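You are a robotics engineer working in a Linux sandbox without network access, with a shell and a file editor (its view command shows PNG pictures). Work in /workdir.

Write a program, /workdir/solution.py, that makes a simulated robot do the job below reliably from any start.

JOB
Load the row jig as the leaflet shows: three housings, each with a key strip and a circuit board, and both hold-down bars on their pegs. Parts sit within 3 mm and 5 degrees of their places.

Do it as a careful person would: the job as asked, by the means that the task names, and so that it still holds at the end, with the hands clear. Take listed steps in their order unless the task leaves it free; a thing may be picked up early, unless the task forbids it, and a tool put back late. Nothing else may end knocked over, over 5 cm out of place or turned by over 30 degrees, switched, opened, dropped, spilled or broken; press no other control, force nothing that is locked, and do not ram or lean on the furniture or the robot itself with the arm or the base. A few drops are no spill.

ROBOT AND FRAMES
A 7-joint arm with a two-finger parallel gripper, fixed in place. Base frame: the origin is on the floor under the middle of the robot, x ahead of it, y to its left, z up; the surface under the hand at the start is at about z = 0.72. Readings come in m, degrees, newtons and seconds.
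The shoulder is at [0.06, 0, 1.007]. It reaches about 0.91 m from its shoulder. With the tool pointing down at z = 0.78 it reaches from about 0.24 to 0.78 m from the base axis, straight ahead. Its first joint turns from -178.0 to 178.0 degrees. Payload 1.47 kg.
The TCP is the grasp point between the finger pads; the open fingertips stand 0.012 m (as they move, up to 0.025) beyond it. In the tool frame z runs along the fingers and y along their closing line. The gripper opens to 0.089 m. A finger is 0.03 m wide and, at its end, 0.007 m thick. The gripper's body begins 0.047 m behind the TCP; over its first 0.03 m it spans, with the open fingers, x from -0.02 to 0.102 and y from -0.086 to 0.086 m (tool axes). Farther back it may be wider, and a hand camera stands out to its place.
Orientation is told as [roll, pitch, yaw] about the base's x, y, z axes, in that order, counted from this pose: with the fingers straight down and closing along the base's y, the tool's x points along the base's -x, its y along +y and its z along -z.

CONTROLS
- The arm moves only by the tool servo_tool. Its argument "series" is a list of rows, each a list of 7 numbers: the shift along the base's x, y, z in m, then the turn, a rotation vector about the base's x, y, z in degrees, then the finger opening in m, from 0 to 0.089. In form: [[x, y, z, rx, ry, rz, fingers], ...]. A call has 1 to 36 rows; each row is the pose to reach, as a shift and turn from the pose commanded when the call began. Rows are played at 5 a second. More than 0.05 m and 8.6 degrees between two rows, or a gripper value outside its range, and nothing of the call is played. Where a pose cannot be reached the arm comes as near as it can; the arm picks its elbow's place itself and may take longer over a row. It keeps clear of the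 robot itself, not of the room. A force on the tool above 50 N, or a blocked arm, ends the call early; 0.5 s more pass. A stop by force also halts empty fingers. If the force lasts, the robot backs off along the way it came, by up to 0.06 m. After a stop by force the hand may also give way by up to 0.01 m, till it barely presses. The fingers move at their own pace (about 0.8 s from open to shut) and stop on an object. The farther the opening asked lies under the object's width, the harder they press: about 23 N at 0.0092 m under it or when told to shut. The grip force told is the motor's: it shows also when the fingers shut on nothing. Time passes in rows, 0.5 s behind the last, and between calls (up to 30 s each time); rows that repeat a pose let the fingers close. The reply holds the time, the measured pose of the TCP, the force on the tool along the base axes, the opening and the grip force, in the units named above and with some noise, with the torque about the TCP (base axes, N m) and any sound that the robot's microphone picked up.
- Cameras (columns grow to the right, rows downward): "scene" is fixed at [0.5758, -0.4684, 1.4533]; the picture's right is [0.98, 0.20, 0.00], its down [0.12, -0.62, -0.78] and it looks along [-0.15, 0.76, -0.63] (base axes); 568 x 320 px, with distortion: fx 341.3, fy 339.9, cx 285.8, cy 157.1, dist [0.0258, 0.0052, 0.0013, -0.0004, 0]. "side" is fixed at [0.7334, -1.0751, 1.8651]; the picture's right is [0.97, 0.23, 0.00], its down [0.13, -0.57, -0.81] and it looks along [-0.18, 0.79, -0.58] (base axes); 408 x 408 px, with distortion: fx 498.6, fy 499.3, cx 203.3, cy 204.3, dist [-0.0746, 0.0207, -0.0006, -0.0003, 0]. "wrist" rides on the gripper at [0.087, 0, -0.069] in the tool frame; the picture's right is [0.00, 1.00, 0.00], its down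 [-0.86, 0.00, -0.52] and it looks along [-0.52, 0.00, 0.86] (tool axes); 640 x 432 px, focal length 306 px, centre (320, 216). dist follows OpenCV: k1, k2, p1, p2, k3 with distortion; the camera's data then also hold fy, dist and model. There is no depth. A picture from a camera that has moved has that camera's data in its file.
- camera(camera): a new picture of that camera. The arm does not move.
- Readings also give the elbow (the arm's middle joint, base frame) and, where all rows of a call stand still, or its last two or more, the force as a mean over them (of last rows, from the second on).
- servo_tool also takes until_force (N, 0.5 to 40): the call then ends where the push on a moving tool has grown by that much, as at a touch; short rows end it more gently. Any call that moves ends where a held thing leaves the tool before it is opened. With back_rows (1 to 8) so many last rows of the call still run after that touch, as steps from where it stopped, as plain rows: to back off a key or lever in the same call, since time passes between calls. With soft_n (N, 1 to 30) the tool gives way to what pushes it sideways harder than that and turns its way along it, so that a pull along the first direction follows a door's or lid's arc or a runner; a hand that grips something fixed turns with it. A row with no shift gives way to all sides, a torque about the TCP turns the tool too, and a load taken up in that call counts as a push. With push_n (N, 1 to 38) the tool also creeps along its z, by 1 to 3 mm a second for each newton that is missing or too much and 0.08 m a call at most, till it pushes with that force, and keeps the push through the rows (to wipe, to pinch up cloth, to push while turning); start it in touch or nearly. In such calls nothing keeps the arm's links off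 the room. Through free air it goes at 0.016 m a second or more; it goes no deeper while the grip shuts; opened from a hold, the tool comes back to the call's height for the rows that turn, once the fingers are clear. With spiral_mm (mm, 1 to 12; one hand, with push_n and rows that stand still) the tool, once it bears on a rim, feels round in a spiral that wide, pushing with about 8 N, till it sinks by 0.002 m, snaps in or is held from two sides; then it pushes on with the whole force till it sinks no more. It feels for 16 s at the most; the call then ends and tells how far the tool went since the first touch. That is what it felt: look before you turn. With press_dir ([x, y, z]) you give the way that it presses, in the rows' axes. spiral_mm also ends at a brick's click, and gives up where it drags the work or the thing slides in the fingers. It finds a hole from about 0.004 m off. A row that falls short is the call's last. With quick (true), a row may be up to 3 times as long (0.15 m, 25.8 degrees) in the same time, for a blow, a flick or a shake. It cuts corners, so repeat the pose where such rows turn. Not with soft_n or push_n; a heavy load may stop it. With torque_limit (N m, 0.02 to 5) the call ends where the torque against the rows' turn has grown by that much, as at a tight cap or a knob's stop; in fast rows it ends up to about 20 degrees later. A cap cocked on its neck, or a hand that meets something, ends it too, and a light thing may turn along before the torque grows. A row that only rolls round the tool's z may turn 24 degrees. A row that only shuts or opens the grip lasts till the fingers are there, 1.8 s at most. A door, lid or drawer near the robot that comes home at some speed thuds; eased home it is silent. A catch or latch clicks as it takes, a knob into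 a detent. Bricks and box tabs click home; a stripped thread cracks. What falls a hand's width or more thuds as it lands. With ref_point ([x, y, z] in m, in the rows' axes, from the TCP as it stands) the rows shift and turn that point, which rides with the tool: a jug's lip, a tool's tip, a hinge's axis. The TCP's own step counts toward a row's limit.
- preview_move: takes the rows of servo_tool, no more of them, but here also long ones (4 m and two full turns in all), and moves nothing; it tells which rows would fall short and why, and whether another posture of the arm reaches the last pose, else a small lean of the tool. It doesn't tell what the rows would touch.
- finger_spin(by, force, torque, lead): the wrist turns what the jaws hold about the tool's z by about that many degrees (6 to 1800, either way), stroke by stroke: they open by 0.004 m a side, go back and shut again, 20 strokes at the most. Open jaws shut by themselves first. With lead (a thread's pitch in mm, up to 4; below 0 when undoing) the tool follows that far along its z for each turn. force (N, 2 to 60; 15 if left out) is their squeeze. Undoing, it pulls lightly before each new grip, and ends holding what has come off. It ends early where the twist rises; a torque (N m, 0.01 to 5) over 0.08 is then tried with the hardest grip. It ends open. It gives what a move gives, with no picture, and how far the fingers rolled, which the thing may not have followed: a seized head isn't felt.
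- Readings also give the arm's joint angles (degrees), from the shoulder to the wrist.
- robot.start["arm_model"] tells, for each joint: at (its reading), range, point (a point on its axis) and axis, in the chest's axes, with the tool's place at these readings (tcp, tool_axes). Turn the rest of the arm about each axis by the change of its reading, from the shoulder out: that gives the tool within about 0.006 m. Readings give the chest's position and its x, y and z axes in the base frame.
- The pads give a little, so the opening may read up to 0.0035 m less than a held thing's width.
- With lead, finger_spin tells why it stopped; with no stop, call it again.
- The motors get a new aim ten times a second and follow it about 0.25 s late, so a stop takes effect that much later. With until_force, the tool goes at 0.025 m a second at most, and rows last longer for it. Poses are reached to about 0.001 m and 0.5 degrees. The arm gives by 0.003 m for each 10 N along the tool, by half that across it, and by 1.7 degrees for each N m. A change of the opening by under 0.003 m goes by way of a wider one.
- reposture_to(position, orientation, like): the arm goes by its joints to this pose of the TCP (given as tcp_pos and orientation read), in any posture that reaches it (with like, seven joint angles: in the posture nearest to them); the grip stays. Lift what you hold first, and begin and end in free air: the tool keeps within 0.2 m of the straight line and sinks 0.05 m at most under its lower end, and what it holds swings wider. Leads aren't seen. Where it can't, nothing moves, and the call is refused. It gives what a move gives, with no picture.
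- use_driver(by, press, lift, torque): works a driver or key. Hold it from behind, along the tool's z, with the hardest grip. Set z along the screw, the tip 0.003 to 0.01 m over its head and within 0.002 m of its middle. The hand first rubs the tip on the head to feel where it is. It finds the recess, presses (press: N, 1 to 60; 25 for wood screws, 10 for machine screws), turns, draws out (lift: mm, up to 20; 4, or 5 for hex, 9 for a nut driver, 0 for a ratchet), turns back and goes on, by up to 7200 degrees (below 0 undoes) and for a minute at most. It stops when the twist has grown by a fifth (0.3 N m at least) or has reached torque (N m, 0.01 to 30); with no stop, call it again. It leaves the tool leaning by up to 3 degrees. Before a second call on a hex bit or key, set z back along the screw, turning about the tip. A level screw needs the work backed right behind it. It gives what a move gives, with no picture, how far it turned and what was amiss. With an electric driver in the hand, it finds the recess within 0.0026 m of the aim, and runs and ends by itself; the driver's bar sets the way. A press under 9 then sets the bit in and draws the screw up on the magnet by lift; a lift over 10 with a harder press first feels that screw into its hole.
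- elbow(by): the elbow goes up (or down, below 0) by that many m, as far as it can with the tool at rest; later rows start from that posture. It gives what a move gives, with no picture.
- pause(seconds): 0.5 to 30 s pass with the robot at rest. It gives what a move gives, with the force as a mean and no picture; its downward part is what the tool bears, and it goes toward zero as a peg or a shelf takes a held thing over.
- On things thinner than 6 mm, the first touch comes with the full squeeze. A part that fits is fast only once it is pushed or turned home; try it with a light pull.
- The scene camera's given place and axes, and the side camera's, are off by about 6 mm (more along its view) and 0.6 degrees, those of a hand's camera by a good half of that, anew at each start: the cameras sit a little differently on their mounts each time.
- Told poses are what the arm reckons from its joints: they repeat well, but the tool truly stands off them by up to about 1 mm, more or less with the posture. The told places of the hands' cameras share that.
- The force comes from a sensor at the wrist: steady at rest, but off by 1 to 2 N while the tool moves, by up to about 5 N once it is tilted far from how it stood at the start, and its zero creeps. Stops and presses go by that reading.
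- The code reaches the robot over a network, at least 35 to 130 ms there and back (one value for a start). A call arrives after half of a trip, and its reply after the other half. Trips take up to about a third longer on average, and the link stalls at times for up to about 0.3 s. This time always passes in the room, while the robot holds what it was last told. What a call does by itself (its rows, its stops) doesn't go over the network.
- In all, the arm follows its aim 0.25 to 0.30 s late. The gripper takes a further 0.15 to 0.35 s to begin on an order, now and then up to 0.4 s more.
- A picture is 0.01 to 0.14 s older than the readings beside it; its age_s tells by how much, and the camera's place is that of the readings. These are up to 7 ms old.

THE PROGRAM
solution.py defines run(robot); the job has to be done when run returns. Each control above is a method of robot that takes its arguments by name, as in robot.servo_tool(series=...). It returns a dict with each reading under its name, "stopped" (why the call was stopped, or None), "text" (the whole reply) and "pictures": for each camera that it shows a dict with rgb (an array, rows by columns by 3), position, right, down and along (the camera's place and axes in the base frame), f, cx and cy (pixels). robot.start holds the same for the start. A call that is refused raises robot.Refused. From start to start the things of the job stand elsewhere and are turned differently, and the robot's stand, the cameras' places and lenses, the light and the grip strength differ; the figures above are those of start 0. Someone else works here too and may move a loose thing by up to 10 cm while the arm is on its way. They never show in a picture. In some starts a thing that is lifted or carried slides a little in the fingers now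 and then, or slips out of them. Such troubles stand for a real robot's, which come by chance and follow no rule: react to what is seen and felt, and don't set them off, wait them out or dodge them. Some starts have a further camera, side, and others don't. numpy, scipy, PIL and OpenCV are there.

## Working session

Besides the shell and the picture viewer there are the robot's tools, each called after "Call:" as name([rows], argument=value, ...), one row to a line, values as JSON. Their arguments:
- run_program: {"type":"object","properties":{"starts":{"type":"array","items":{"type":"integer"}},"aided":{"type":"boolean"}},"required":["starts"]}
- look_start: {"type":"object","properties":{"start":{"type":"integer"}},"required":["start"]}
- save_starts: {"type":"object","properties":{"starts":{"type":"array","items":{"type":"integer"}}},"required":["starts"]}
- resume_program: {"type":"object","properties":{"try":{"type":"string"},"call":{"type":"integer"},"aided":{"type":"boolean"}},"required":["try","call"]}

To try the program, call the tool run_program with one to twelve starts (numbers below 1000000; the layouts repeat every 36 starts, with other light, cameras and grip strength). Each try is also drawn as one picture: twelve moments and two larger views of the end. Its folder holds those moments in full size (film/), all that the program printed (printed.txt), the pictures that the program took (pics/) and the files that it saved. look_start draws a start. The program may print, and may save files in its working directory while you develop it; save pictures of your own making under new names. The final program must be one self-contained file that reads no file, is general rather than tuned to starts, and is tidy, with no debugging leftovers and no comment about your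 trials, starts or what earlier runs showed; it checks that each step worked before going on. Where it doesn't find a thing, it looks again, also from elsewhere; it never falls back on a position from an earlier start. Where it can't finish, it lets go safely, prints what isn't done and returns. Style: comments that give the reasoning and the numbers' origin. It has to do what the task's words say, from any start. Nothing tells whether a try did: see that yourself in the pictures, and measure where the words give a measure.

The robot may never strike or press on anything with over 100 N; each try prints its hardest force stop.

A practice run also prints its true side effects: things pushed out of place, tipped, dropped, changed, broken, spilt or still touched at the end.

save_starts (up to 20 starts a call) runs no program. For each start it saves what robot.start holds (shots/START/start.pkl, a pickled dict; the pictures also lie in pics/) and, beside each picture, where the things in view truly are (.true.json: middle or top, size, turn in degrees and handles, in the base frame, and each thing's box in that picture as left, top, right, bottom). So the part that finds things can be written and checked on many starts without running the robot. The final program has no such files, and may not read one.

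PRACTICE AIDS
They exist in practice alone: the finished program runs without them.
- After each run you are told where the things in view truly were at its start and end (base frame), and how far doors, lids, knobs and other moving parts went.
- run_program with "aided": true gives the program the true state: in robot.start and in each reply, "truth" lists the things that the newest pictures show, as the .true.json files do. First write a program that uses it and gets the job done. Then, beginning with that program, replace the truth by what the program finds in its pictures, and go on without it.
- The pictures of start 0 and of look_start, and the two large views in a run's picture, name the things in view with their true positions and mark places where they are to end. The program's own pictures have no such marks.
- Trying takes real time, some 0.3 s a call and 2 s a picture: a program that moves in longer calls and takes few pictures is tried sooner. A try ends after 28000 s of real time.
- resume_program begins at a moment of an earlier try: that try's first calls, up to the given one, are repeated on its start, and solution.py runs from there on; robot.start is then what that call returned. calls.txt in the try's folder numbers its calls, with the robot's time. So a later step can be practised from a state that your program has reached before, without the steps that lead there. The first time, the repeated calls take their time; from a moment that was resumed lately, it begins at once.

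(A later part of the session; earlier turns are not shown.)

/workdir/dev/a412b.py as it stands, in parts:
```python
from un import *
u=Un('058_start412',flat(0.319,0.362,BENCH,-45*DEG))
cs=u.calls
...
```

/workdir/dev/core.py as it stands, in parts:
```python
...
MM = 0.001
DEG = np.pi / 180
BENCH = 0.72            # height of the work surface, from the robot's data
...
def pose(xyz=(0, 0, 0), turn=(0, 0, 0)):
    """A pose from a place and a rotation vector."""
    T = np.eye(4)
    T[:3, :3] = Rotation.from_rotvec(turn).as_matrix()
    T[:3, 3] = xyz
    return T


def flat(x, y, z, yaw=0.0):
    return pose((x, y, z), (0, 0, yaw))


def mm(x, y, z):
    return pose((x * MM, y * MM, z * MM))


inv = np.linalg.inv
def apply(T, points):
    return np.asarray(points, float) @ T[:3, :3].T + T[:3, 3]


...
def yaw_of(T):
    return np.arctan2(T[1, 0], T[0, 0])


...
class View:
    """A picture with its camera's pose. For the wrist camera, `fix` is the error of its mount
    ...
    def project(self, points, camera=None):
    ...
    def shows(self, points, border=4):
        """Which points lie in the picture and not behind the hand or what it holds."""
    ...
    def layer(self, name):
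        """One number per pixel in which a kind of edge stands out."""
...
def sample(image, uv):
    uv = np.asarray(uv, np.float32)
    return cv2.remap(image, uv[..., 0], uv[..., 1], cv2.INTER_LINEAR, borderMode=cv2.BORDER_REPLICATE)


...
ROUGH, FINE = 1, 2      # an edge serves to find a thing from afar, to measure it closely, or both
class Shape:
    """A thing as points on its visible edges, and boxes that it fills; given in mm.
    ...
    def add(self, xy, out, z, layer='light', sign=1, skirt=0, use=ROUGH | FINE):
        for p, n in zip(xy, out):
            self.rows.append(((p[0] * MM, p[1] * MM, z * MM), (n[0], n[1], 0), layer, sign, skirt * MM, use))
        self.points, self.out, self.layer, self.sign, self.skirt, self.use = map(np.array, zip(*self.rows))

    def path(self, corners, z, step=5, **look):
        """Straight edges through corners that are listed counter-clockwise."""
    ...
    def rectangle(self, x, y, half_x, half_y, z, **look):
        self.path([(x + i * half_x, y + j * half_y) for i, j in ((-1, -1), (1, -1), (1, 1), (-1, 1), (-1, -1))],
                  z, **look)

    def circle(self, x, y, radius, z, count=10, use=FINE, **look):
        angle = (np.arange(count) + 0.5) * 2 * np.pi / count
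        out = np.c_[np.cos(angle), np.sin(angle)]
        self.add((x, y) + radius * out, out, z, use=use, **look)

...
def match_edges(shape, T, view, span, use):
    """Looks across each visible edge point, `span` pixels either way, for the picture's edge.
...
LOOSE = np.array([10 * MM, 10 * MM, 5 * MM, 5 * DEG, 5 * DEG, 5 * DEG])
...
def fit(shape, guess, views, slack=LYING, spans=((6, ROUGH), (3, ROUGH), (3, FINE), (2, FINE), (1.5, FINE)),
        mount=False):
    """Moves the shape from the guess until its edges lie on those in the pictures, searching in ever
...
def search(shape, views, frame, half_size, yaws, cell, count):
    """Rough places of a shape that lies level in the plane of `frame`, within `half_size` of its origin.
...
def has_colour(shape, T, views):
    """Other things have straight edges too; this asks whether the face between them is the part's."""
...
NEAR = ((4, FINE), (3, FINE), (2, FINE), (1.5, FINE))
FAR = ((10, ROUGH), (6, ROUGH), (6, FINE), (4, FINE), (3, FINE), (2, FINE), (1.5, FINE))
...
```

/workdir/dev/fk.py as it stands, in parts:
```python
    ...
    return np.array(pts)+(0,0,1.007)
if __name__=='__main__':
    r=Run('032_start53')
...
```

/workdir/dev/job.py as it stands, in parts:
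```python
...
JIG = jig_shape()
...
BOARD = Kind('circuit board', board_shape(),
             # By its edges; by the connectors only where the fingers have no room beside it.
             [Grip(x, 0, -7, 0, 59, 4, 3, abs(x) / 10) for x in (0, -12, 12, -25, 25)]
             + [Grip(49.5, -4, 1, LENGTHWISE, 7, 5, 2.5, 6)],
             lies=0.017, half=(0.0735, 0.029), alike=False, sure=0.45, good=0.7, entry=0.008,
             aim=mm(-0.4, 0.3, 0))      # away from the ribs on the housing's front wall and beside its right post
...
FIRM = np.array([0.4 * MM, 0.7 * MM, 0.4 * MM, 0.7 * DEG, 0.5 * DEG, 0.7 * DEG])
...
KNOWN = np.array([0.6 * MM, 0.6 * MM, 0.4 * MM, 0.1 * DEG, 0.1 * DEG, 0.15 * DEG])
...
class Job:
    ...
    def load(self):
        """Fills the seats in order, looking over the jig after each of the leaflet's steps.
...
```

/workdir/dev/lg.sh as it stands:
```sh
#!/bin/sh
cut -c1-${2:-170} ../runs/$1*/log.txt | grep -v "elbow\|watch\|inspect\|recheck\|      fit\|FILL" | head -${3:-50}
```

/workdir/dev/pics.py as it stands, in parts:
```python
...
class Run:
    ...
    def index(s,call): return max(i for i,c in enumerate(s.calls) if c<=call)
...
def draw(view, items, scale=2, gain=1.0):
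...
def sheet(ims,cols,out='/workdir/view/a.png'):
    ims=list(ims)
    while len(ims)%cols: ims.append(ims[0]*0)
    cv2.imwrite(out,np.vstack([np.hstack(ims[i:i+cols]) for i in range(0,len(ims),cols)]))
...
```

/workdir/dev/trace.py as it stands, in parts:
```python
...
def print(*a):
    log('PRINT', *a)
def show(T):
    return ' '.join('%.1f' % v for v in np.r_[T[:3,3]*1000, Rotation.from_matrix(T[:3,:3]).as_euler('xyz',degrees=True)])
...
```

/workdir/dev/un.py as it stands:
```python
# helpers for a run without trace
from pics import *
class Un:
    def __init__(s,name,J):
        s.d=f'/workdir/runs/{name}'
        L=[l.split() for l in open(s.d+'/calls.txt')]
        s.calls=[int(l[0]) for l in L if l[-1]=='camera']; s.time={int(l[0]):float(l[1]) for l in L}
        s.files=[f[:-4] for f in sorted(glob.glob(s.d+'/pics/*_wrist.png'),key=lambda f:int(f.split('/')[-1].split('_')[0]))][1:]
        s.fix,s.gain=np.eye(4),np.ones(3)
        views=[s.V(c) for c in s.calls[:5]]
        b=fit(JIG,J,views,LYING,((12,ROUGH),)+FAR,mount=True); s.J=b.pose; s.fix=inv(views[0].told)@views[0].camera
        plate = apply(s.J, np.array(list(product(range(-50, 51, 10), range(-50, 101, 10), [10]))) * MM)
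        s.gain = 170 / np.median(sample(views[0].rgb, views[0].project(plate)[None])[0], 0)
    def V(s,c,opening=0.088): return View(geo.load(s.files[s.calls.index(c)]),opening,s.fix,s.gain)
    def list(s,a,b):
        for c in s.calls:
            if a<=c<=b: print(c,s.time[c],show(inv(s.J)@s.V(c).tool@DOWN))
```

View /tmp/s1.png

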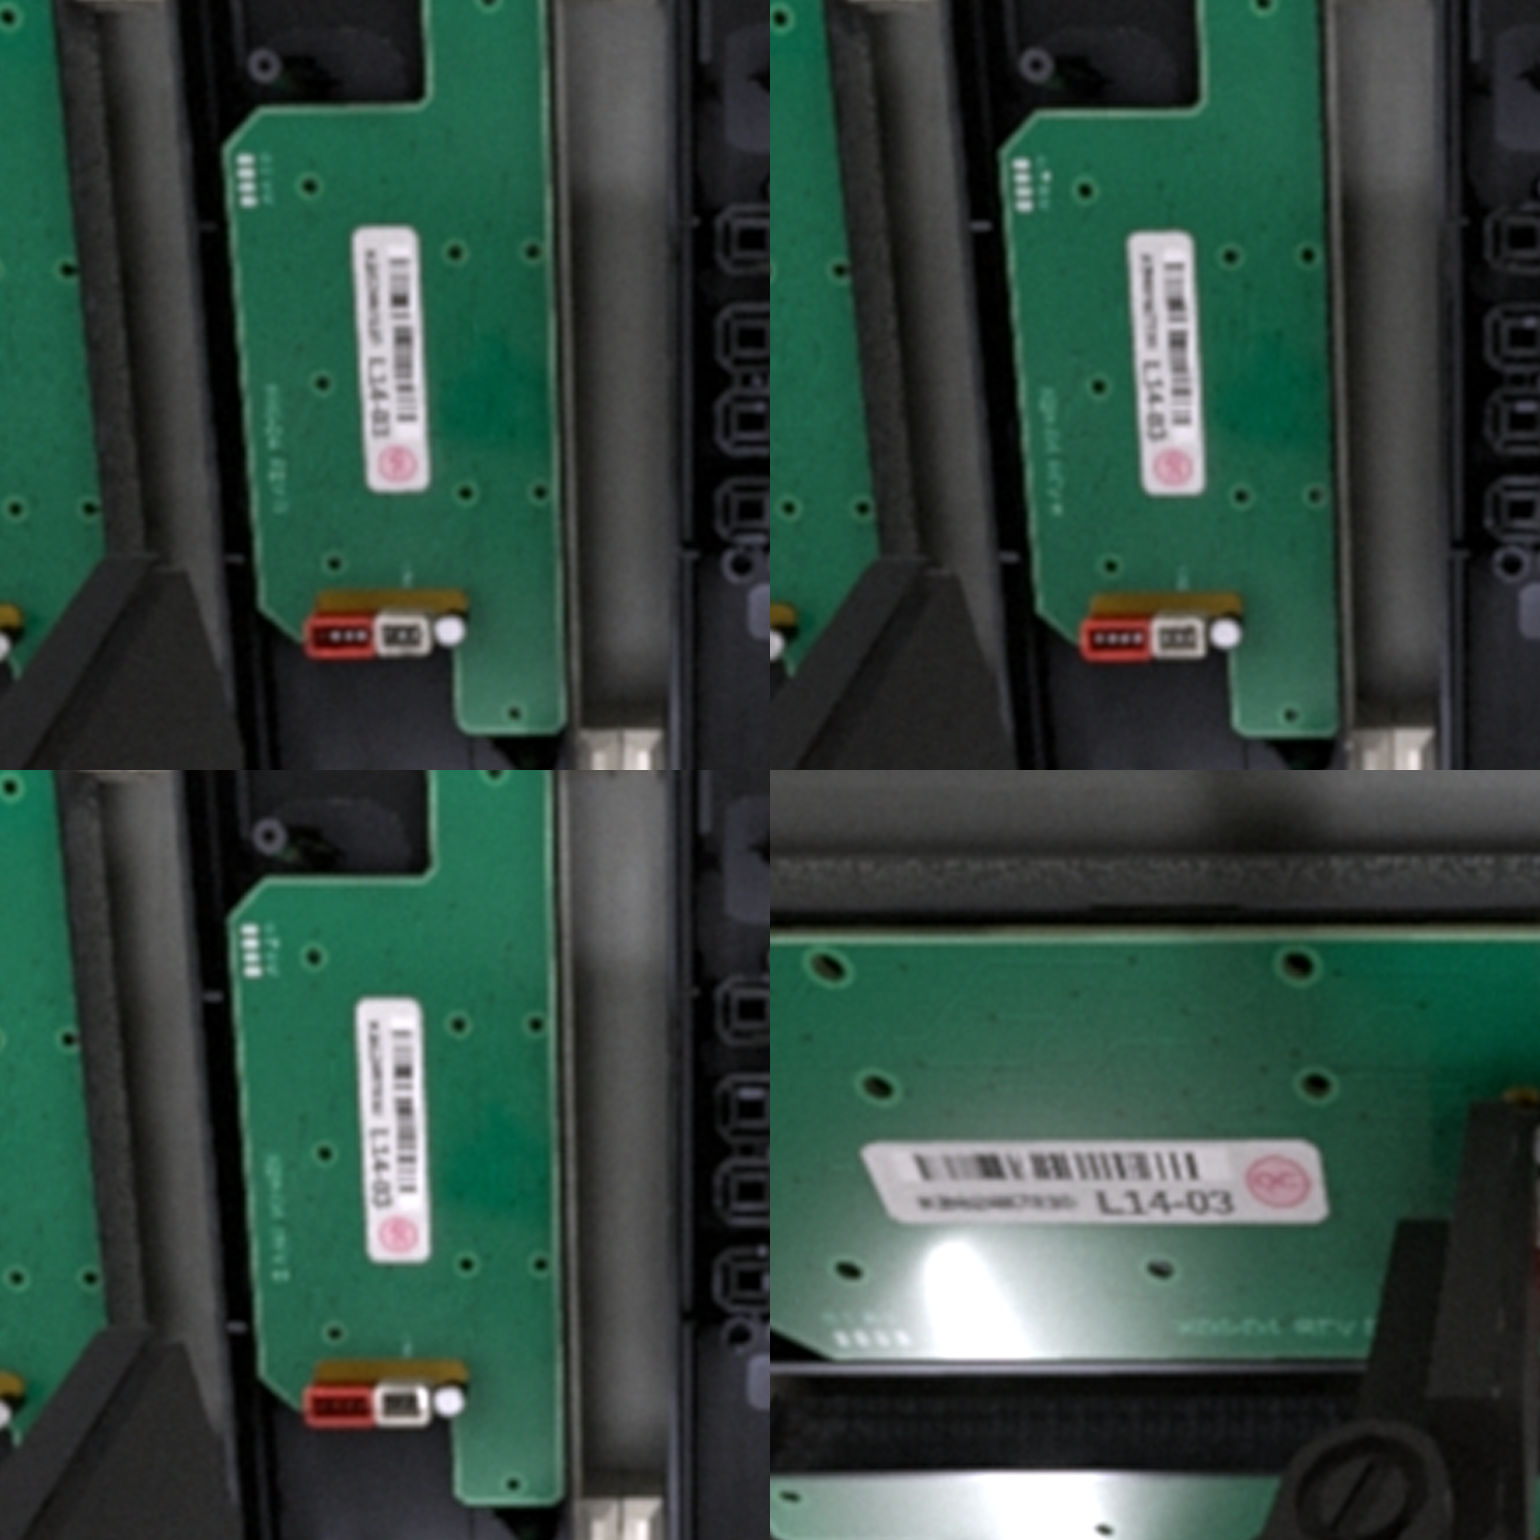

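```bash
cd /workdir/dev && cat > prof.py <<'EOF'
from un import *
import sys
def profile(v,T,a,b,out):
    pts=np.linspace(a,b,30); pts=np.c_[pts,np.zeros(30)]*MM
    d=np.arange(-5,5.01,0.5)
    P=pts[:,None]+d[None,:,None]*np.r_[out,0]*MM
    uv=v.project(apply(T,P.reshape(-1,3))).reshape(30,len(d),2)
    ok=v.shows(apply(T,pts))
    print(' px/mm %.2f'%(np.linalg.norm(uv[0,2]-uv[0,0])), 'n',ok.sum())
    print('  d    ',d)
    for k in range(3): print('  rgb  ',sample(np.ascontiguousarray(v.rgb[...,k]),uv)[ok].mean(0).round(0))
    for n in ('green','light'): print('  '+n,sample(v.layer(n),uv)[ok].mean(0).round(0))
u=Un('058_start412',flat(0.319,0.362,BENCH,-45*DEG))
cs=u.calls;i=cs.index(605)
vs=[u.V(c) for c in cs[i:i+3]]
b=fit(BOARD.shape,u.J@mm(-2,3,26.2),vs,LOOSE,NEAR)
print(show(inv(u.J)@b.pose),b.score)
for v in vs[:2]:
    profile(v,b.pose,(-40,-29.05),(30,-29.05),(0,-1))
    profile(v,b.pose,(-40,29.05),(30,29.05),(0,1))
    profile(v,b.pose,(-48.5,-20),(-48.5,4),(-1,0))
    profile(v,b.pose,(-20,4.95),(20,4.95),(0,1))
EOF
python3 prof.py
```

```text
[-2.3  2.6 25.7  0.  -0.3 -0.3] 0.8460319697730353
 px/mm 1.63 n 30
  d     [-5.  -4.5 -4.  -3.5 -3.  -2.5 -2.  -1.5 -1.  -0.5  0.   0.5  1.   1.5  2.   2.5  3.   3.5  4.   4.5  5. ]
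  rgb   [45. 48. 53. 55. 54. 51. 48. 44. 42. 53. 67. 72. 53. 21.  6.  1.  4. 11. 17. 18. 15.]
  rgb   [100. 102. 106. 107. 105. 102.  99.  96.  93. 102. 112. 109.  81.  39.  13.   3.   5.  11.  17.  18.  16.]
  rgb   [80. 83. 87. 89. 87. 84. 81. 77. 73. 82. 93. 94. 68. 29.  8.  1.  4. 12. 18. 20. 17.]
  green [44. 43. 42. 41. 42. 43. 43. 44. 42. 37. 31. 27. 26. 30. 25. 16.  6.  1. -1. -0.  0.]
  light [112. 114. 115. 116. 115. 114. 112. 111. 111. 116. 119. 118. 105.  82.  62.  52.  52.  59.  64.  66.  66.]
 px/mm 1.64 n 30
  d     [-5.  -4.5 -4.  -3.5 -3.  -2.5 -2.  -1.5 -1.  -0.5  0.   0.5  1.   1.5  2.   2.5  3.   3.5  4.   4.5  5. ]
  rgb   [34. 34. 34. 33. 32. 32. 33. 34. 38. 49. 64. 69. 53. 31. 20. 21. 27. 34. 48. 67. 83.]
  rgb   [ 94.  94.  92.  89.  86.  85.  85.  84.  85.  92. 100.  98.  75.  46.  30.  27.  30.  35.  48.  67.  83.]
  rgb   [72. 72. 71. 68. 66. 65. 65. 65. 66. 74. 85. 85. 64. 37. 23. 24. 29. 36. 49. 68. 85.]
  green [52. 52. 51. 51. 50. 49. 48. 47. 43. 36. 28. 23. 22. 23. 20. 13.  6.  2. -0. -1. -1.]
  light [107. 107. 106. 105. 104. 103. 103. 104. 106. 111. 115. 114. 104.  89.  78.  75.  78.  85.  95. 107. 116.]
 px/mm 1.76 n 30
  d     [-5.  -4.5 -4.  -3.5 -3.  -2.5 -2.  -1.5 -1.  -0.5  0.   0.5  1.   1.5  2.   2.5  3.   3.5  4.   4.5  5. ]
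  rgb   [20. 20. 19. 19. 19. 19. 19. 20. 24. 39. 59. 62. 45. 23. 11. 10. 12. 13. 14. 15. 16.]
  rgb   [83. 83. 82. 82. 82. 82. 81. 80. 80. 89. 99. 91. 64. 34. 15. 12. 13. 14. 14. 15. 17.]
  rgb   [60. 61. 60. 60. 60. 60. 59. 58. 58. 68. 81. 77. 53. 27. 12. 11. 13. 14. 15. 16. 18.]
  green [63. 63. 63. 63. 63. 63. 63. 61. 55. 44. 33. 26. 23. 21. 15.  7.  1. -0. -1.  0.  1.]
  light [ 99.  99.  98.  98.  98.  98.  98.  98. 100. 107. 113. 110.  97.  79.  65.  60.  61.  62.  63.  64.  65.]
 px/mm 1.60 n 30
  d     [-5.  -4.5 -4.  -3.5 -3.  -2.5 -2.  -1.5 -1.  -0.5  0.   0.5  1.   1.5  2.   2.5  3.   3.5  4.   4.5  5. ]
  rgb   [167. 162. 162. 161. 162. 172. 191. 208. 204. 176. 126.  77.  48.  39.  36.  36.  35.  35.  35.  35.  35.]
  rgb   [156. 152. 152. 153. 154. 164. 184. 203. 202. 181. 142. 107.  92.  92.  94.  95.  94.  94.  94.  95.  95.]
  rgb   [165. 160. 161. 161. 162. 173. 194. 213. 210. 185. 138.  95.  74.  71.  72.  73.  73.  73.  73.  73.  74.]
  green [-5. -5. -5. -5. -4. -4. -4. -3. -2.  1.  8. 19. 33. 43. 48. 50. 50. 51. 51. 51. 51.]
  light [160. 157. 156. 157. 158. 163. 170. 175. 174. 164. 146. 127. 114. 109. 108. 108. 108. 108. 108. 108. 108.]
 px/mm 1.54 n 30
  d     [-5.  -4.5 -4.  -3.5 -3.  -2.5 -2.  -1.5 -1.  -0.5  0.   0.5  1.   1.5  2.   2.5  3.   3.5  4.   4.5  5. ]
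  rgb   [38. 41. 45. 47. 46. 44. 42. 38. 38. 46. 57. 59. 45. 24.  7.  2.  2.  2.  2.  3.  3.]
  rgb   [89. 92. 95. 96. 94. 92. 89. 86. 84. 89. 95. 90. 68. 38. 16.  6.  3.  3.  2.  3.  3.]
  rgb   [70. 73. 76. 77. 76. 74. 71. 67. 65. 70. 78. 76. 56. 29. 10.  3.  3.  3.  3.  3.  3.]
  green [46. 44. 44. 44. 44. 45. 45. 45. 42. 37. 32. 27. 26. 26. 25. 19.  9.  3.  0. -0. -0.]
  light [107. 108. 109. 110. 109. 108. 106. 105. 106. 109. 111. 108.  98.  81.  64.  53.  49.  48.  47.  47.  47.]
 px/mm 1.54 n 30
  d     [-5.  -4.5 -4.  -3.5 -3.  -2.5 -2.  -1.5 -1.  -0.5  0.   0.5  1.   1.5  2.   2.5  3.   3.5  4.   4.5  5. ]
  rgb   [21. 21. 21. 21. 20. 20. 20. 22. 25. 35. 50. 60. 54. 39. 27. 37. 55. 67. 63. 48. 33.]
  rgb   [76. 76. 75. 73. 71. 70. 69. 69. 70. 76. 84. 87. 74. 51. 34. 40. 57. 67. 63. 48. 33.]
  rgb   [56. 56. 55. 54. 52. 51. 51. 51. 52. 58. 69. 75. 63. 43. 27. 35. 54. 65. 61. 45. 30.]
  green [60. 59. 59. 58. 58. 58. 57. 54. 49. 41. 32. 25. 21. 18. 14.  8.  4.  2.  2.  3.  3.]
  light [ 96.  96.  96.  95.  94.  93.  93.  94.  96. 101. 106. 108. 103.  93.  85.  89.  97. 103. 101.  93.  84.]
 px/mm 1.59 n 30
  d     [-5.  -4.5 -4.  -3.5 -3.  -2.5 -2.  -1.5 -1.  -0.5  0.   0.5  1.   1.5  2.   2.5  3.   3.5  4.   4.5  5. ]
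  rgb   [26. 26. 26. 26. 26. 26. 26. 26. 28. 33. 48. 64. 62. 46. 24. 10. 11. 13. 15. 17. 18.]
  rgb   [ 87.  87.  87.  87.  86.  86.  86.  85.  84.  86.  96. 105.  93.  68.  37.  16.  13.  14.  16.  18.  19.]
  rgb   [64. 65. 64. 64. 64. 64. 63. 63. 62. 64. 75. 87. 79. 57. 30. 12. 12. 14. 16. 18. 19.]
  green [57. 57. 57. 57. 57. 57. 57. 56. 54. 48. 39. 31. 26. 24. 23. 19. 10.  5.  2.  2.  2.]
  light [102. 102. 102. 102. 102. 102. 102. 101. 102. 105. 112. 115. 111.  99.  82.  67.  62.  62.  64.  66.  67.]
 px/mm 1.51 n 30
  d     [-5.  -4.5 -4.  -3.5 -3.  -2.5 -2.  -1.5 -1.  -0.5  0.   0.5  1.   1.5  2.   2.5  3.   3.5  4.   4.5  5. ]
  rgb   [147. 142. 142. 141. 141. 149. 164. 179. 177. 154. 113.  72.  46.  35.  30.  27.  24.  22.  21.  19.  18.]
  rgb   [137. 133. 133. 133. 134. 143. 159. 175. 175. 158. 126.  96.  81.  78.  79.  79.  78.  78.  78.  78.  77.]
  rgb   [143. 138. 139. 139. 139. 148. 165. 182. 180. 160. 122.  86.  66.  61.  60.  60.  59.  58.  57.  57.  56.]
  green [-5. -5. -4. -4. -4. -4. -3. -3. -1.  2.  7. 17. 29. 40. 47. 52. 55. 58. 60. 62. 63.]
  light [151. 148. 147. 147. 149. 153. 159. 163. 162. 154. 139. 122. 109. 103. 101.  99.  98.  98.  97.  96.  96.]
```

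```bash
cd /workdir && ls; ls shots | head -50 | tr '\n' ' '; ls shots/0/ shots/0/pics 2>/dev/null; python3 -c "
import json,glob
f=sorted(glob.glob('shots/*/pics/*scene*.true.json'))[0]
print(f); d=json.load(open(f))
print(json.dumps(d)[:2500])"; ls runs | wc -l; ls runs | tail -70 | tr '\n' ' '; ls dev
```

```text
__pycache__
dev
pics
runs
shots
solution.py
start0
view
0 1 10 11 12 13 14 15 16 17 18 19 2 20 21 22 23 24 25 26 27 28 29 3 30 31 32 33 34 35 4 5 6 7 8 9 shots/0/:
pics
start.pkl

shots/0/pics:
000_scene.json
000_scene.png
000_scene.true.json
000_side.json
000_side.png
000_side.true.json
000_wrist.json
000_wrist.png
000_wrist.true.json
shots/0/pics/000_scene.true.json
{"time_s": 0.0, "things": [{"name": "control panel housing", "centre": [0.118, 0.539, 0.735], "size": [0.264, 0.07, 0.03], "yaw": -53.0, "tilt": 0, "foot_top_z": [0.72, 0.75], "box": [202, 103, 242, 146]}, {"name": "rubber key strip", "centre": [0.674, 0.275, 0.735], "size": [0.131, 0.016, 0.009], "yaw": -44.0, "tilt": 0, "foot_top_z": [0.731, 0.74], "box": [354, 176, 390, 204]}, {"name": "display circuit board", "centre": [0.525, 0.124, 0.738], "size": [0.148, 0.059, 0.011], "yaw": -46.0, "tilt": 0, "foot_top_z": [0.733, 0.744], "box": [296, 201, 339, 240]}, {"name": "control panel housing", "centre": [0.196, 0.619, 0.735], "size": [0.264, 0.07, 0.03], "yaw": -44.0, "tilt": 0, "foot_top_z": [0.72, 0.75], "box": [224, 96, 272, 134]}, {"name": "rubber key strip", "centre": [0.7, 0.297, 0.735], "size": [0.131, 0.016, 0.009], "yaw": -46.0, "tilt": 0, "foot_top_z": [0.731, 0.74], "box": [362, 172, 398, 200]}, {"name": "display circuit board", "centre": [0.58, 0.179, 0.738], "size": [0.148, 0.059, 0.011], "yaw": -44.0, "tilt": 0, "foot_top_z": [0.733, 0.744], "box": [318, 190, 362, 226]}, {"name": "control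 panel housing", "centre": [0.278, 0.689, 0.735], "size": [0.264, 0.07, 0.03], "yaw": -51.0, "tilt": 0, "foot_top_z": [0.72, 0.75], "box": [251, 89, 294, 126]}, {"name": "rubber key strip", "centre": [0.725, 0.32, 0.735], "size": [0.131, 0.016, 0.009], "yaw": -45.0, "tilt": 0, "foot_top_z": [0.731, 0.74], "box": [371, 169, 407, 195]}, {"name": "display circuit board", "centre": [0.635, 0.234, 0.738], "size": [0.148, 0.059, 0.011], "yaw": -46.0, "tilt": 0, "foot_top_z": [0.733, 0.744], "box": [339, 180, 382, 213]}, {"name": "hold-down bar", "centre": [0.691, 0.131, 0.735], "size": [0.018, 0.304, 0.03], "yaw": -42.0, "tilt": 0, "foot_top_z": [0.72, 0.75], "box": [331, 203, 416, 266]}, {"name": "hold-down bar", "centre": [0.766, 0.097, 0.735], "size": [0.018, 0.304, 0.03], "yaw": 132.0, "tilt": 0, "foot_top_z": [0.72, 0.75], "box": [358, 220, 451, 279]}]}
179
050_start125 050_start126 050_start127 050_start128 050_start129 050_start130 050_start131 050_start132 050_start133 051_start216 051_start219 051_start222 051_start225 051_start228 051_start231 051_start234 051_start237 051_start240 051_start243 051_start246 051_start249 052_start125 052_start219 052_start225 052_start234 052_start253 052_start256 052_start259 052_start262 052_start265 052_start87 053_start290 053_start293 053_start296 053_start299 053_start302 053_start305 053_start308 053_start311 053_start314 053_start317 053_start320 053_start323 054_start317 055_start317 056_start317 056_start333 056_start340 056_start342 056_start343 056_start346 056_start349 056_start351 056_start352 056_start353 056_start355 056_start358 057_start317 058_start400 058_start403 058_start406 058_start409 058_start412 058_start415 058_start418 058_start421 058_start424 058_start425 058_start427 058_start430 a412.py
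a412b.py
arm.py
arm_v2.py
arm_v3.py
arm_v7.py
arm_v9.py
ba.py
base.py
brief.py
cfg.py
cfg2.py
core.py
core_meas.py
core_v1.py
core_v2.py
core_v3.py
core_v4.py
core_v5.py
core_v7.py
core_v9.py
data.pkl
dbg.py
drops.py
e.py
e1.py
e2.py
e3.py
e4.py
e5.py
e6.py
e7.py
ed.py
fk.py
gain317.py
geo.py
hous.pkl
inject.py
job.py
job_v1.py
job_v2.py
job_v3.py
job_v4.py
job_v5.py
job_v6.py
job_v7.py
job_v8.py
job_v9.py
lg.sh
lib.py
log.txt
m1.py
m2.py
meas.py
mk.sh
mkdata.py
mont.py
p1.py
p2.py
p3.py
p4.py
pics.py
prof.py
quiet.py
sheet.py
st.py
state.py
summ.sh
t1.py
t10.py
t11.py
t12.py
t13.py
t2.py
t20.py
t21.py
t22.py
t23.py
t3.py
t30.py
t31.py
t32.py
t4.py
t5.py
t6.py
t7.py
t8.py
t9.py
trace.py
un.py
vw.py
x1.py
x1run.py
x2.py
x4.py
```

View /workdir/start0/pics/000_scene.png

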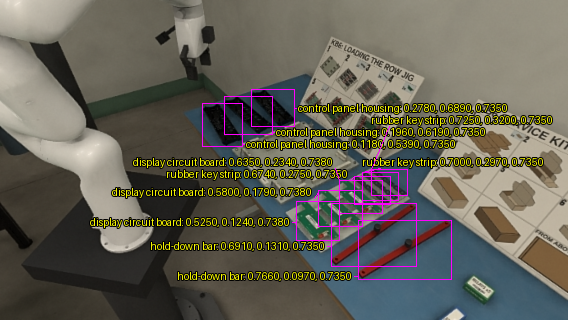

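```bash
cd /workdir/dev && nproc && free -g | head -2 && cat > mkboards.py <<'EOF'
from un import *
import os
from multiprocessing import Pool
cv2.setNumThreads(1)
def auto(name):
    d=f'/workdir/runs/{name}'
    files=[f[:-4] for f in sorted(glob.glob(d+'/pics/*_wrist.png'),key=lambda f:int(f.split('/')[-1].split('_')[0]))][1:]
    v=View(geo.load(files[0]),0.088)
    c=v.camera[:3,3]+v.camera[:3,2]*(v.camera[2,3]-BENCH)/-v.camera[2,2]
    T=search(JIG,[v],flat(c[0],c[1],BENCH),(0.15,0.15),np.arange(0,180,2)*DEG,3*MM,1)[0][1]
    best=max((fit(JIG,T@flat(0,0,0,k*np.pi/2),[v],LOOSE,FAR) for k in range(4)),key=lambda f:f.score)
    return Un(name,flat(*best.pose[:2,3],BENCH,yaw_of(best.pose)))
def work(name):
    try: u=auto(name)
    except Exception as e: return name,None
    cs=u.calls; out=[]
    tools={c:u.V(c).tool for c in cs}
    i=12
    while i<len(cs)-2:
        if all(tools[c][2,3]>0.84 for c in cs[i:i+3]):
            vs=[u.V(c) for c in cs[i:i+3]]
            seen=fit(JIG,u.J,vs,2*KNOWN,NEAR)
            cor=u.J@inv(seen.pose) if seen.score>0.6 else np.eye(4)
            for v in vs: v.camera=cor@v.camera
            for y in (-88,0,88):
                T=u.J@mm(0,y+1.4,26.2)
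                if not has_colour(BOARD.shape,T,vs): continue
                b=max((fit(BOARD.shape,T@mm(dx,dy,0),vs,LOOSE,NEAR) for dx,dy in ((0,0),(-1,1.5),(0,-1.5))),key=lambda f:f.score)
                if b.score>0.65 and b.seen>2.2: out.append(dict(files=[u.files[cs.index(c)] for c in cs[i:i+3]],cor=cor,row=y,pose=b.pose,score=b.score,call=cs[i]))
            i+=3
        else: i+=1
    return name,dict(J=u.J,fix=u.fix,gain=u.gain,boards=out)
if __name__=='__main__':
    names=[n for n in sorted(os.listdir('/workdir/runs')) if n[:3] in ('051','052','053','056','058')]
    with Pool(os.cpu_count()) as p: res=dict(p.map(work,names,1))
    pickle.dump(res,open('boards.pkl','wb'))
    print({k:v and len(v['boards']) for k,v in res.items()})
EOF
OMP_NUM_THREADS=1 OPENBLAS_NUM_THREADS=1 timeout 570 python3 mkboards.py
```

```text
2
               total        used        free      shared  buff/cache   available
Mem:               3           0           3           0           0           3
{'051_start216': 13, '051_start219': 15, '051_start222': 17, '051_start225': 15, '051_start228': 16, '051_start231': 13, '051_start234': 24, '051_start237': 18, '051_start240': 13, '051_start243': 17, '051_start246': 13, '051_start249': 13, '052_start125': 14, '052_start219': 19, '052_start225': 13, '052_start234': 11, '052_start253': 16, '052_start256': 12, '052_start259': 11, '052_start262': 12, '052_start265': 13, '052_start87': 18, '053_start290': 15, '053_start293': 12, '053_start296': 15, '053_start299': 14, '053_start302': 14, '053_start305': 15, '053_start308': 12, '053_start311': 12, '053_start314': 15, '053_start317': 0, '053_start320': 16, '053_start323': 12, '056_start317': 0, '056_start333': 12, '056_start340': 13, '056_start342': 14, '056_start343': 12, '056_start346':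 11, '056_start349': 20, '056_start351': 14, '056_start352': 15, '056_start353': 12, '056_start355': 25, '056_start358': 12, '058_start400': 16, '058_start403': 14, '058_start406': 11, '058_start409': 17, '058_start412': 47, '058_start415': 37, '058_start418': 26, '058_start421': 11, '058_start424': 18, '058_start425': 12, '058_start427': 12, '058_start430': 11}
```

```bash
cd /workdir/dev && cat > b2.py <<'EOF'
from un import *
from multiprocessing import Pool
cv2.setNumThreads(1)
res=pickle.load(open('boards.pkl','rb'))
def views(r,b):
    vs=[View(geo.load(f),0.088,r['fix'],r['gain']) for f in b['files']]
    for v in vs:
        v.camera=b['cor']@v.camera
        R,G,B=np.moveaxis(cv2.GaussianBlur(v.rgb,(0,0),0.7),2,0)
        v.layers['chroma']=1.3*(G-(R+B)/2)
    return vs
def shape(layer,grow,lab,lablayer):
    s=Shape()
    g=grow
    for line in ([(70, 29.05+g), (-70, 29.05+g)], [(-40, -29.05-g), (44, -29.05-g)], [(73.5+g, 11), (73.5+g, 27)],
                 [(-73.5-g, 27), (-73.5-g, 11)], [(-71, 9.1-g), (-53, 9.1-g)], [(58, 9.1-g), (71, 9.1-g)],
                 [(-48.5-g, 5), (-48.5-g, -21)]):
        s.path(line, 0, layer=layer)
    s.rectangle(-2.2, -1, 25.2+lab, 5.95+lab, 0.3, layer=lablayer, sign=-1)
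    for side in (-1, 1):
        s.circle(side * 69.15, 20.3, 1.5, 0, count=6, layer=lablayer, sign=-1)
    s.rectangle(49.4, -11.5, 3.5, 6.3, 6.8, layer='red', use=FINE)
    s.boxes=BOARD.shape.boxes; s.colour=BOARD.shape.colour
    return s
S={'old':BOARD.shape,'chroma':shape('chroma',0.7,-0.2,'chroma')}
def work(name):
    r=res[name]; out=[]
    for b in r['boards'][::max(1,len(r['boards'])//3)][:3]:
        vs=views(r,b); row=[]
        for k,s in S.items():
            fs=[fit(s,b['pose']@mm(dx,dy,0),vs,LOOSE,NEAR) for dx,dy in ((0,0),(1.5,1.5),(-1.5,-1.5),(1.5,-1.5))]
            P=np.array([(inv(b['pose'])@f.pose)[:3,3] for f in fs])/MM
            row.append([np.ptp(P[:,:2],axis=0).max(),max(f.score for f in fs),min(f.score for f in fs),*P[np.argmax([f.score for f in fs])]])
        out.append(row)
    return np.array(out)
if __name__=='__main__':
    names=[n for n in res if res[n] and res[n]['boards']]
    with Pool(2) as p: o=p.map(work,names,1)
    for n,a in zip(names,o):
        if a[:,:,0].max()>0.4: print(n,a[:,:,0].max(0).round(1),a[:,:,1].min(0).round(2),a[:,1,3:].mean(0).round(1))
    a=np.concatenate(o)
    for i,k in enumerate(S): print(k,'spread>0.5: %.3f'%(a[:,i,0]>0.5).mean(),'best',np.percentile(a[:,i,1],[0,10,50]).round(2),'worst',np.percentile(a[:,i,2],[0,10,50]).round(2),'d',a[:,i,3:].mean(0).round(2),a[:,i,3:].std(0).round(2))
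EOF
OMP_NUM_THREADS=1 OPENBLAS_NUM_THREADS=1 timeout 570 python3 b2.py
```

```text
051_start216 [2.5 0. ] [0.73 0.84] [ 0.1 -0.2  0. ]
051_start219 [0.7 0. ] [0.83 0.8 ] [0.  0.3 0.7]
051_start222 [3.1 0. ] [0.81 0.81] [ 0.1 -0.1  0.4]
051_start225 [3.3 0. ] [0.8  0.78] [-0.  -0.   0.6]
051_start228 [3. 0.] [0.82 0.78] [-0.  -0.1  0.3]
051_start231 [1.4 0. ] [0.83 0.82] [ 0.1 -0.1  0.4]
051_start234 [3.6 0. ] [0.75 0.74] [0.1 0.2 1.2]
051_start237 [1.4 0. ] [0.84 0.86] [ 0.  -0.1  0.3]
051_start240 [2.8 0. ] [0.81 0.87] [ 0.1 -0.1  0.5]
051_start243 [2.9 4.2] [0.87 0.86] [ 1.  -0.1  0.3]
051_start246 [1.4 0. ] [0.88 0.86] [0.1 0.  0.2]
051_start249 [2.4 0. ] [0.84 0.86] [ 0.1 -0.1  0.3]
052_start125 [1.9 0. ] [0.86 0.81] [0.1 0.  0.6]
052_start219 [1.5 0. ] [0.82 0.85] [ 0.1 -0.1  0.4]
052_start225 [3.2 0. ] [0.79 0.79] [-0.  -0.1  0.5]
052_start234 [3.7 0. ] [0.76 0.7 ] [0.1 0.1 0.7]
052_start253 [1.6 0. ] [0.81 0.82] [ 0.  -0.1  0.4]
052_start259 [3.2 0. ] [0.71 0.81] [0.1 0.  0.7]
052_start262 [3.3 0. ] [0.77 0.72] [-0.1 -0.1  0.7]
052_start265 [2.6 0. ] [0.88 0.86] [0.  0.  0.2]
052_start87 [3.1 0. ] [0.79 0.75] [ 0.  -0.1  0.4]
053_start290 [3.7 0. ] [0.84 0.87] [-0.1 -0.   0.4]
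053_start293 [3.3 0. ] [0.76 0.73] [ 0.2 -0.1  0.5]
053_start296 [3.2 0. ] [0.81 0.8 ] [ 0.  -0.2  0.3]
053_start299 [3.4 0. ] [0.71 0.71] [-0.   0.1  0.8]
053_start302 [1.2 0. ] [0.8  0.84] [0.2 0.  0.3]
053_start305 [2.4 0. ] [0.85 0.83] [-0.  -0.   0.2]
053_start308 [2.3 0. ] [0.81 0.79] [-0.  -0.1  0.2]
053_start311 [2.8 0. ] [0.81 0.81] [ 0.1 -0.   0.4]
053_start314 [1.5 0. ] [0.85 0.85] [ 0.1 -0.1  0.3]
053_start320 [2.9 0. ] [0.84 0.84] [0.1 0.1 0.4]
053_start323 [4.1 4.7] [0.74 0.79] [ 1.  -0.   0.5]
056_start333 [0.4 0. ] [0.87 0.87] [ 0.1 -0.   0.2]
056_start340 [2.7 4.6] [0.83 0.83] [ 1.  -0.1  0.3]
056_start342 [1.5 0. ] [0.84 0.86] [0.  0.  0.3]
056_start343 [2.3 0. ] [0.81 0.83] [ 0.2 -0.   0.3]
056_start346 [3.6 0. ] [0.8  0.81] [ 0.1 -0.1  0.6]
056_start351 [3.5 0. ] [0.78 0.74] [ 0.1 -0.1  0.5]
056_start352 [1.1 0. ] [0.87 0.84] [-0.   0.   0.1]
056_start353 [2.5 0. ] [0.87 0.87] [-0.  -0.1  0.2]
056_start358 [3.6 0. ] [0.82 0.82] [-0.  -0.1  0.4]
058_start400 [3.7 0. ] [0.69 0.7 ] [-0.   0.1  0.9]
058_start403 [1.3 0. ] [0.86 0.83] [ 0.1 -0.   0.3]
058_start409 [1.2 0. ] [0.84 0.85] [0.1 0.1 0.6]
058_start412 [3. 0.] [0.74 0.74] [-0.4  0.6  0.4]
058_start415 [3.8 4.4] [0.88 0.87] [ 0.9 -0.1  0.3]
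058_start418 [1.2 0. ] [0.8  0.81] [0.  0.1 0.4]
058_start421 [3.6 0.1] [0.72 0.64] [0.2 0.1 0.7]
058_start424 [1.  0.1] [0.84 0.85] [ 0.1 -0.1  0.3]
058_start425 [3.2 0. ] [0.78 0.83] [ 0.1 -0.1  0.3]
058_start427 [3.5 0.1] [0.75 0.7 ] [0.3 0.  0.9]
058_start430 [0.9 0. ] [0.86 0.86] [-0.   0.   0.2]
old spread>0.5: 0.679 best [0.69 0.76 0.84] worst [0.53 0.6  0.69] d [0.05 0.02 0.02] [0.39 0.14 0.16]
chroma spread>0.5: 0.024 best [0.64 0.75 0.85] worst [0.61 0.73 0.85] d [ 0.12 -0.01  0.41] [0.48 0.19 0.37]
```

```bash
cd /workdir/dev && cat > b3.py <<'EOF'
from b2 import *
import re
def lay(v):
    R,G,B=np.moveaxis(cv2.GaussianBlur(v.rgb,(0,0),0.7),2,0); v.layers['chroma']=1.3*(G-(R+B)/2); return v
def P6(s):
    a=np.array(s.split(),float); T=np.eye(4); T[:3,3]=a[:3]*MM; T[:3,:3]=Rotation.from_euler('xyz',a[3:],True).as_matrix(); return T
def watches(name):
    r=Run(name); out=[]; cur=''
    for l in open(r.d+'/log.txt'):
        if 'FILL' in l: cur=l
        m=re.match(r'\[(\d+)\]\s+watch True \((.*?)\)',l)
        if m and 'board' in cur: out.append((int(m[1]),r.J@P6(m[2])))
    return r,out
groups={'back':lambda p,o:(abs(p[:,1]-0.0295)<0.002)&(o[:,1]>0.9),'front':lambda p,o:(abs(p[:,1]+0.0295)<0.002)&(o[:,1]<-0.9),
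 'right':lambda p,o:(p[:,0]>0.073),'left':lambda p,o:(p[:,0]<-0.073),'wingL':lambda p,o:(abs(p[:,1]-0.009)<0.002)&(p[:,0]<-0.05),
 'wingR':lambda p,o:(abs(p[:,1]-0.009)<0.002)&(p[:,0]>0.055),'side':lambda p,o:(abs(p[:,0]+0.049)<0.002)&(o[:,0]<-0.9),
 'lab+y':lambda p,o:(abs(p[:,0])<0.03)&(abs(p[:,1])<0.01)&(o[:,1]>0.9),'lab-y':lambda p,o:(abs(p[:,0])<0.03)&(abs(p[:,1])<0.01)&(o[:,1]<-0.9),
 'lab+x':lambda p,o:(abs(p[:,0])<0.03)&(abs(p[:,1])<0.01)&(o[:,0]>0.9),'lab-x':lambda p,o:(abs(p[:,0])<0.03)&(abs(p[:,1])<0.01)&(o[:,0]<-0.9),
 'holes':lambda p,o:(abs(abs(p[:,0])-0.069)<0.0025)&(abs(p[:,1]-0.0203)<0.0025),
 'red+x':lambda p,o:(p[:,2]>0.005)&(o[:,0]>0.9),'red-x':lambda p,o:(p[:,2]>0.005)&(o[:,0]<-0.9),'red+y':lambda p,o:(p[:,2]>0.005)&(o[:,1]>0.9),'red-y':lambda p,o:(p[:,2]>0.005)&(o[:,1]<-0.9)}
def resid(s,T,vs):
    out={k:[] for k in groups}
    for v in vs:
        pts,n,f,c,_=match_edges(s,T,v,2.5,FINE)
        idx=[np.argmin(np.linalg.norm(s.points-p,axis=1)) for p in pts]; o=s.out[idx]
        uv=v.project(apply(T,pts)); sc=((v.project(apply(T,pts+o*MM))-uv)*n).sum(1)
        d=((f-uv)*n).sum(1)/sc
        for k,g in groups.items():
            m=g(pts,o); out[k]+=list(zip(d[m],c[m]))
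    return {k:(np.median([d for d,c in x if c>0.3]) if any(c>0.3 for d,c in x) else np.nan,np.mean([c for d,c in x]) if x else np.nan) for k,x in out.items()}
def far(a):
    name,s=a; r=res[name]; out=[]
    for b in r['boards'][::max(1,len(r['boards'])//2)][:2]:
        vs=views(r,b); f=fit(s,b['pose'],vs,LOOSE,NEAR); out.append((resid(s,f.pose,vs),f.score,show(inv(r['J']@mm(0,b['row']+1.4,26.2))@f.pose)))
    return out
def close(a):
    name,s=a; r,ws=watches(name); out=[]
    for c,T in ws[::3]:
        v=lay(r.views(c)[0]); f=fit(s,T,[v],FIRM,NEAR); o=fit(BOARD.shape,T,[v],FIRM,NEAR)
        out.append((resid(s,f.pose,[v]),f.score,show(inv(T)@f.pose),o.score))
    return out
def report(s):
    names=[n for n in res if res[n] and res[n]['boards']]
    with Pool(2) as p:
        A=sum(p.map(far,[(n,s) for n in names],1),[]); B=sum(p.map(close,[(n,s) for n in names if n[:3] in('052','056')],1),[])
    for k in groups:
        print('%6s'%k,*['  %5.2f +-%.2f clear %.2f'%(np.nanmedian([x[0][k][0] for x in D]),np.nanstd([x[0][k][0] for x in D]),np.nanmean([x[0][k][1] for x in D])) for D in (A,B)])
    for D in (A,B): print(len(D),'score',np.percentile([x[1] for x in D],[0,10,50]).round(2),'pose',np.median([x[2] for x in D],0),np.std([x[2] for x in D],0).round(2))
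    print('old close',np.percentile([x[3] for x in B],[0,10,50]).round(2))
if __name__=='__main__':
    import warnings; warnings.simplefilter('ignore')
    report(S['chroma'])
EOF
OMP_NUM_THREADS=1 OPENBLAS_NUM_THREADS=1 timeout 570 python3 b3.py
```

```text
  back   -0.06 +-0.11 clear 1.00   -0.20 +-0.07 clear 1.00
 front   -0.08 +-0.12 clear 0.97   -0.36 +-0.34 clear 0.91
 right   -0.16 +-0.16 clear 0.97   -0.35 +-0.32 clear 0.60
  left   -0.12 +-0.18 clear 0.99   -0.28 +-0.47 clear 0.99
 wingL   -0.16 +-0.16 clear 1.00   -0.04 +-0.21 clear 1.00
 wingR    0.15 +-0.22 clear 1.00   -0.15 +-0.22 clear 1.00
  side   -0.14 +-0.14 clear 0.99   -0.07 +-0.25 clear 1.00
 lab+y    0.38 +-0.18 clear 1.00    0.26 +-0.16 clear 1.00
 lab-y    0.43 +-0.17 clear 0.99    0.17 +-0.19 clear 0.98
 lab+x    0.32 +-0.24 clear 0.95    0.14 +-0.26 clear 1.00
 lab-x    0.40 +-0.19 clear 0.99    0.20 +-0.34 clear 0.99
 holes   -0.22 +-0.14 clear 0.93   -0.16 +-0.18 clear 0.85
 red+x    1.52 +-0.22 clear 0.90    0.76 +-0.47 clear 0.77
 red-x   -0.02 +-0.25 clear 0.99   -0.11 +-0.17 clear 0.96
 red+y   -0.02 +-0.17 clear 1.00   -0.13 +-0.29 clear 0.86
 red-y    1.38 +-0.19 clear 0.98    0.85 +-0.36 clear 0.82
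112 score [0.62 0.75 0.85] pose [-0.5   0.    0.3   0.05  0.05  0.1 ] [1.18 0.8  0.75 0.78 0.53 0.45]
158 score [0.47 0.68 0.78] pose [-0.1 -0.1 -0.1 -0.1  0.1  0. ] [0.12 0.16 0.13 0.27 0.13 0.09]
old close [0.66 0.74 0.83]
```

```bash
cd /workdir/dev && cat > b4.py <<'EOF'
from b3 import *
def shape2(layer='chroma',skirt=6):
    s=Shape()
    for line in ([(70, 29.5), (-70, 29.5)], [(-40, -29.5), (44, -29.5)], [(73.9, 11), (73.9, 27)],
                 [(-73.9, 27), (-73.9, 11)], [(-71, 8.6), (-53, 8.6)], [(58, 8.6), (71, 8.6)],
                 [(-49.1, 5), (-49.1, -21)]):
        s.path(line, 0, layer=layer)
    s.rectangle(-2.2, -1, 25.2, 5.95, 0.3, layer=layer, sign=-1)
    for side in (-1, 1):
        s.circle(side * 69.15, 20.3, 1.4, 0, count=6, layer=layer, sign=-1)
    s.rectangle(49.4, -11.5, 3.5, 6.3, 6.8, layer='red', skirt=skirt, use=FINE)
    s.boxes=BOARD.shape.boxes; s.colour=BOARD.shape.colour
    return s
if __name__=='__main__':
    import warnings; warnings.simplefilter('ignore')
    s=shape2()
    report(s)
    low=[]
    for n in res:
        if n[:3] in ('052','056') and res[n]['boards']:
            r,ws=watches(n)
            for c,T in ws[::3]:
                v=lay(r.views(c)[0]); f=fit(s,T,[v],FIRM,NEAR); low.append((f.score,n,c,f.pose))
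    low.sort(key=lambda x:x[0]); ims=[]; seen=set()
    for sc,n,c,T in low:
        if n in seen: continue
        seen.add(n); print(sc,n,c)
        ims.append(draw(lay(Run(n).views(c)[0]),[(s,T)],1.25,1.2))
        if len(ims)==4: break
    sheet(ims,2,'/tmp/s1.png')
EOF
OMP_NUM_THREADS=1 OPENBLAS_NUM_THREADS=1 timeout 570 python3 b4.py
```

```text
  back    0.18 +-0.12 clear 1.00   -0.02 +-0.08 clear 1.00
 front    0.13 +-0.13 clear 0.97   -0.09 +-0.30 clear 0.91
 right   -0.10 +-0.17 clear 0.96   -0.23 +-0.37 clear 0.84
  left    0.27 +-0.19 clear 0.99   -0.07 +-0.42 clear 0.99
 wingL    0.06 +-0.16 clear 1.00    0.19 +-0.22 clear 1.00
 wingR    0.33 +-0.25 clear 1.00    0.06 +-0.20 clear 1.00
  side    0.07 +-0.15 clear 0.99    0.06 +-0.24 clear 1.00
 lab+y    0.17 +-0.19 clear 0.99    0.03 +-0.13 clear 1.00
 lab-y    0.21 +-0.17 clear 0.99    0.00 +-0.17 clear 0.98
 lab+x   -0.05 +-0.26 clear 0.93   -0.07 +-0.26 clear 1.00
 lab-x    0.33 +-0.22 clear 0.99    0.03 +-0.34 clear 0.99
 holes   -0.15 +-0.18 clear 0.94   -0.14 +-0.18 clear 0.86
 red+x    1.24 +-0.34 clear 1.00    0.98 +-0.74 clear 0.89
 red-x    1.30 +-0.59 clear 0.98   -0.03 +-0.14 clear 0.96
 red+y   -0.00 +-0.17 clear 1.00   -0.12 +-0.00 clear 1.00
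 red-y    1.19 +-0.18 clear 1.00    0.86 +-0.36 clear 0.73
112 score [0.6  0.74 0.85] pose [-0.2  0.1  0.5  0.   0.1  0.1] [1.15 0.81 0.76 0.83 0.56 0.46]
158 score [0.55 0.71 0.81] pose [-0.1  0.  -0.1  0.   0.1  0. ] [0.14 0.14 0.14 0.21 0.12 0.09]
old close [0.66 0.74 0.83]
0.5471569208442703 056_start355 332
0.5774236692898514 052_start234 280
0.662369864327567 052_start87 304
0.6682408021919893 056_start340 208
```

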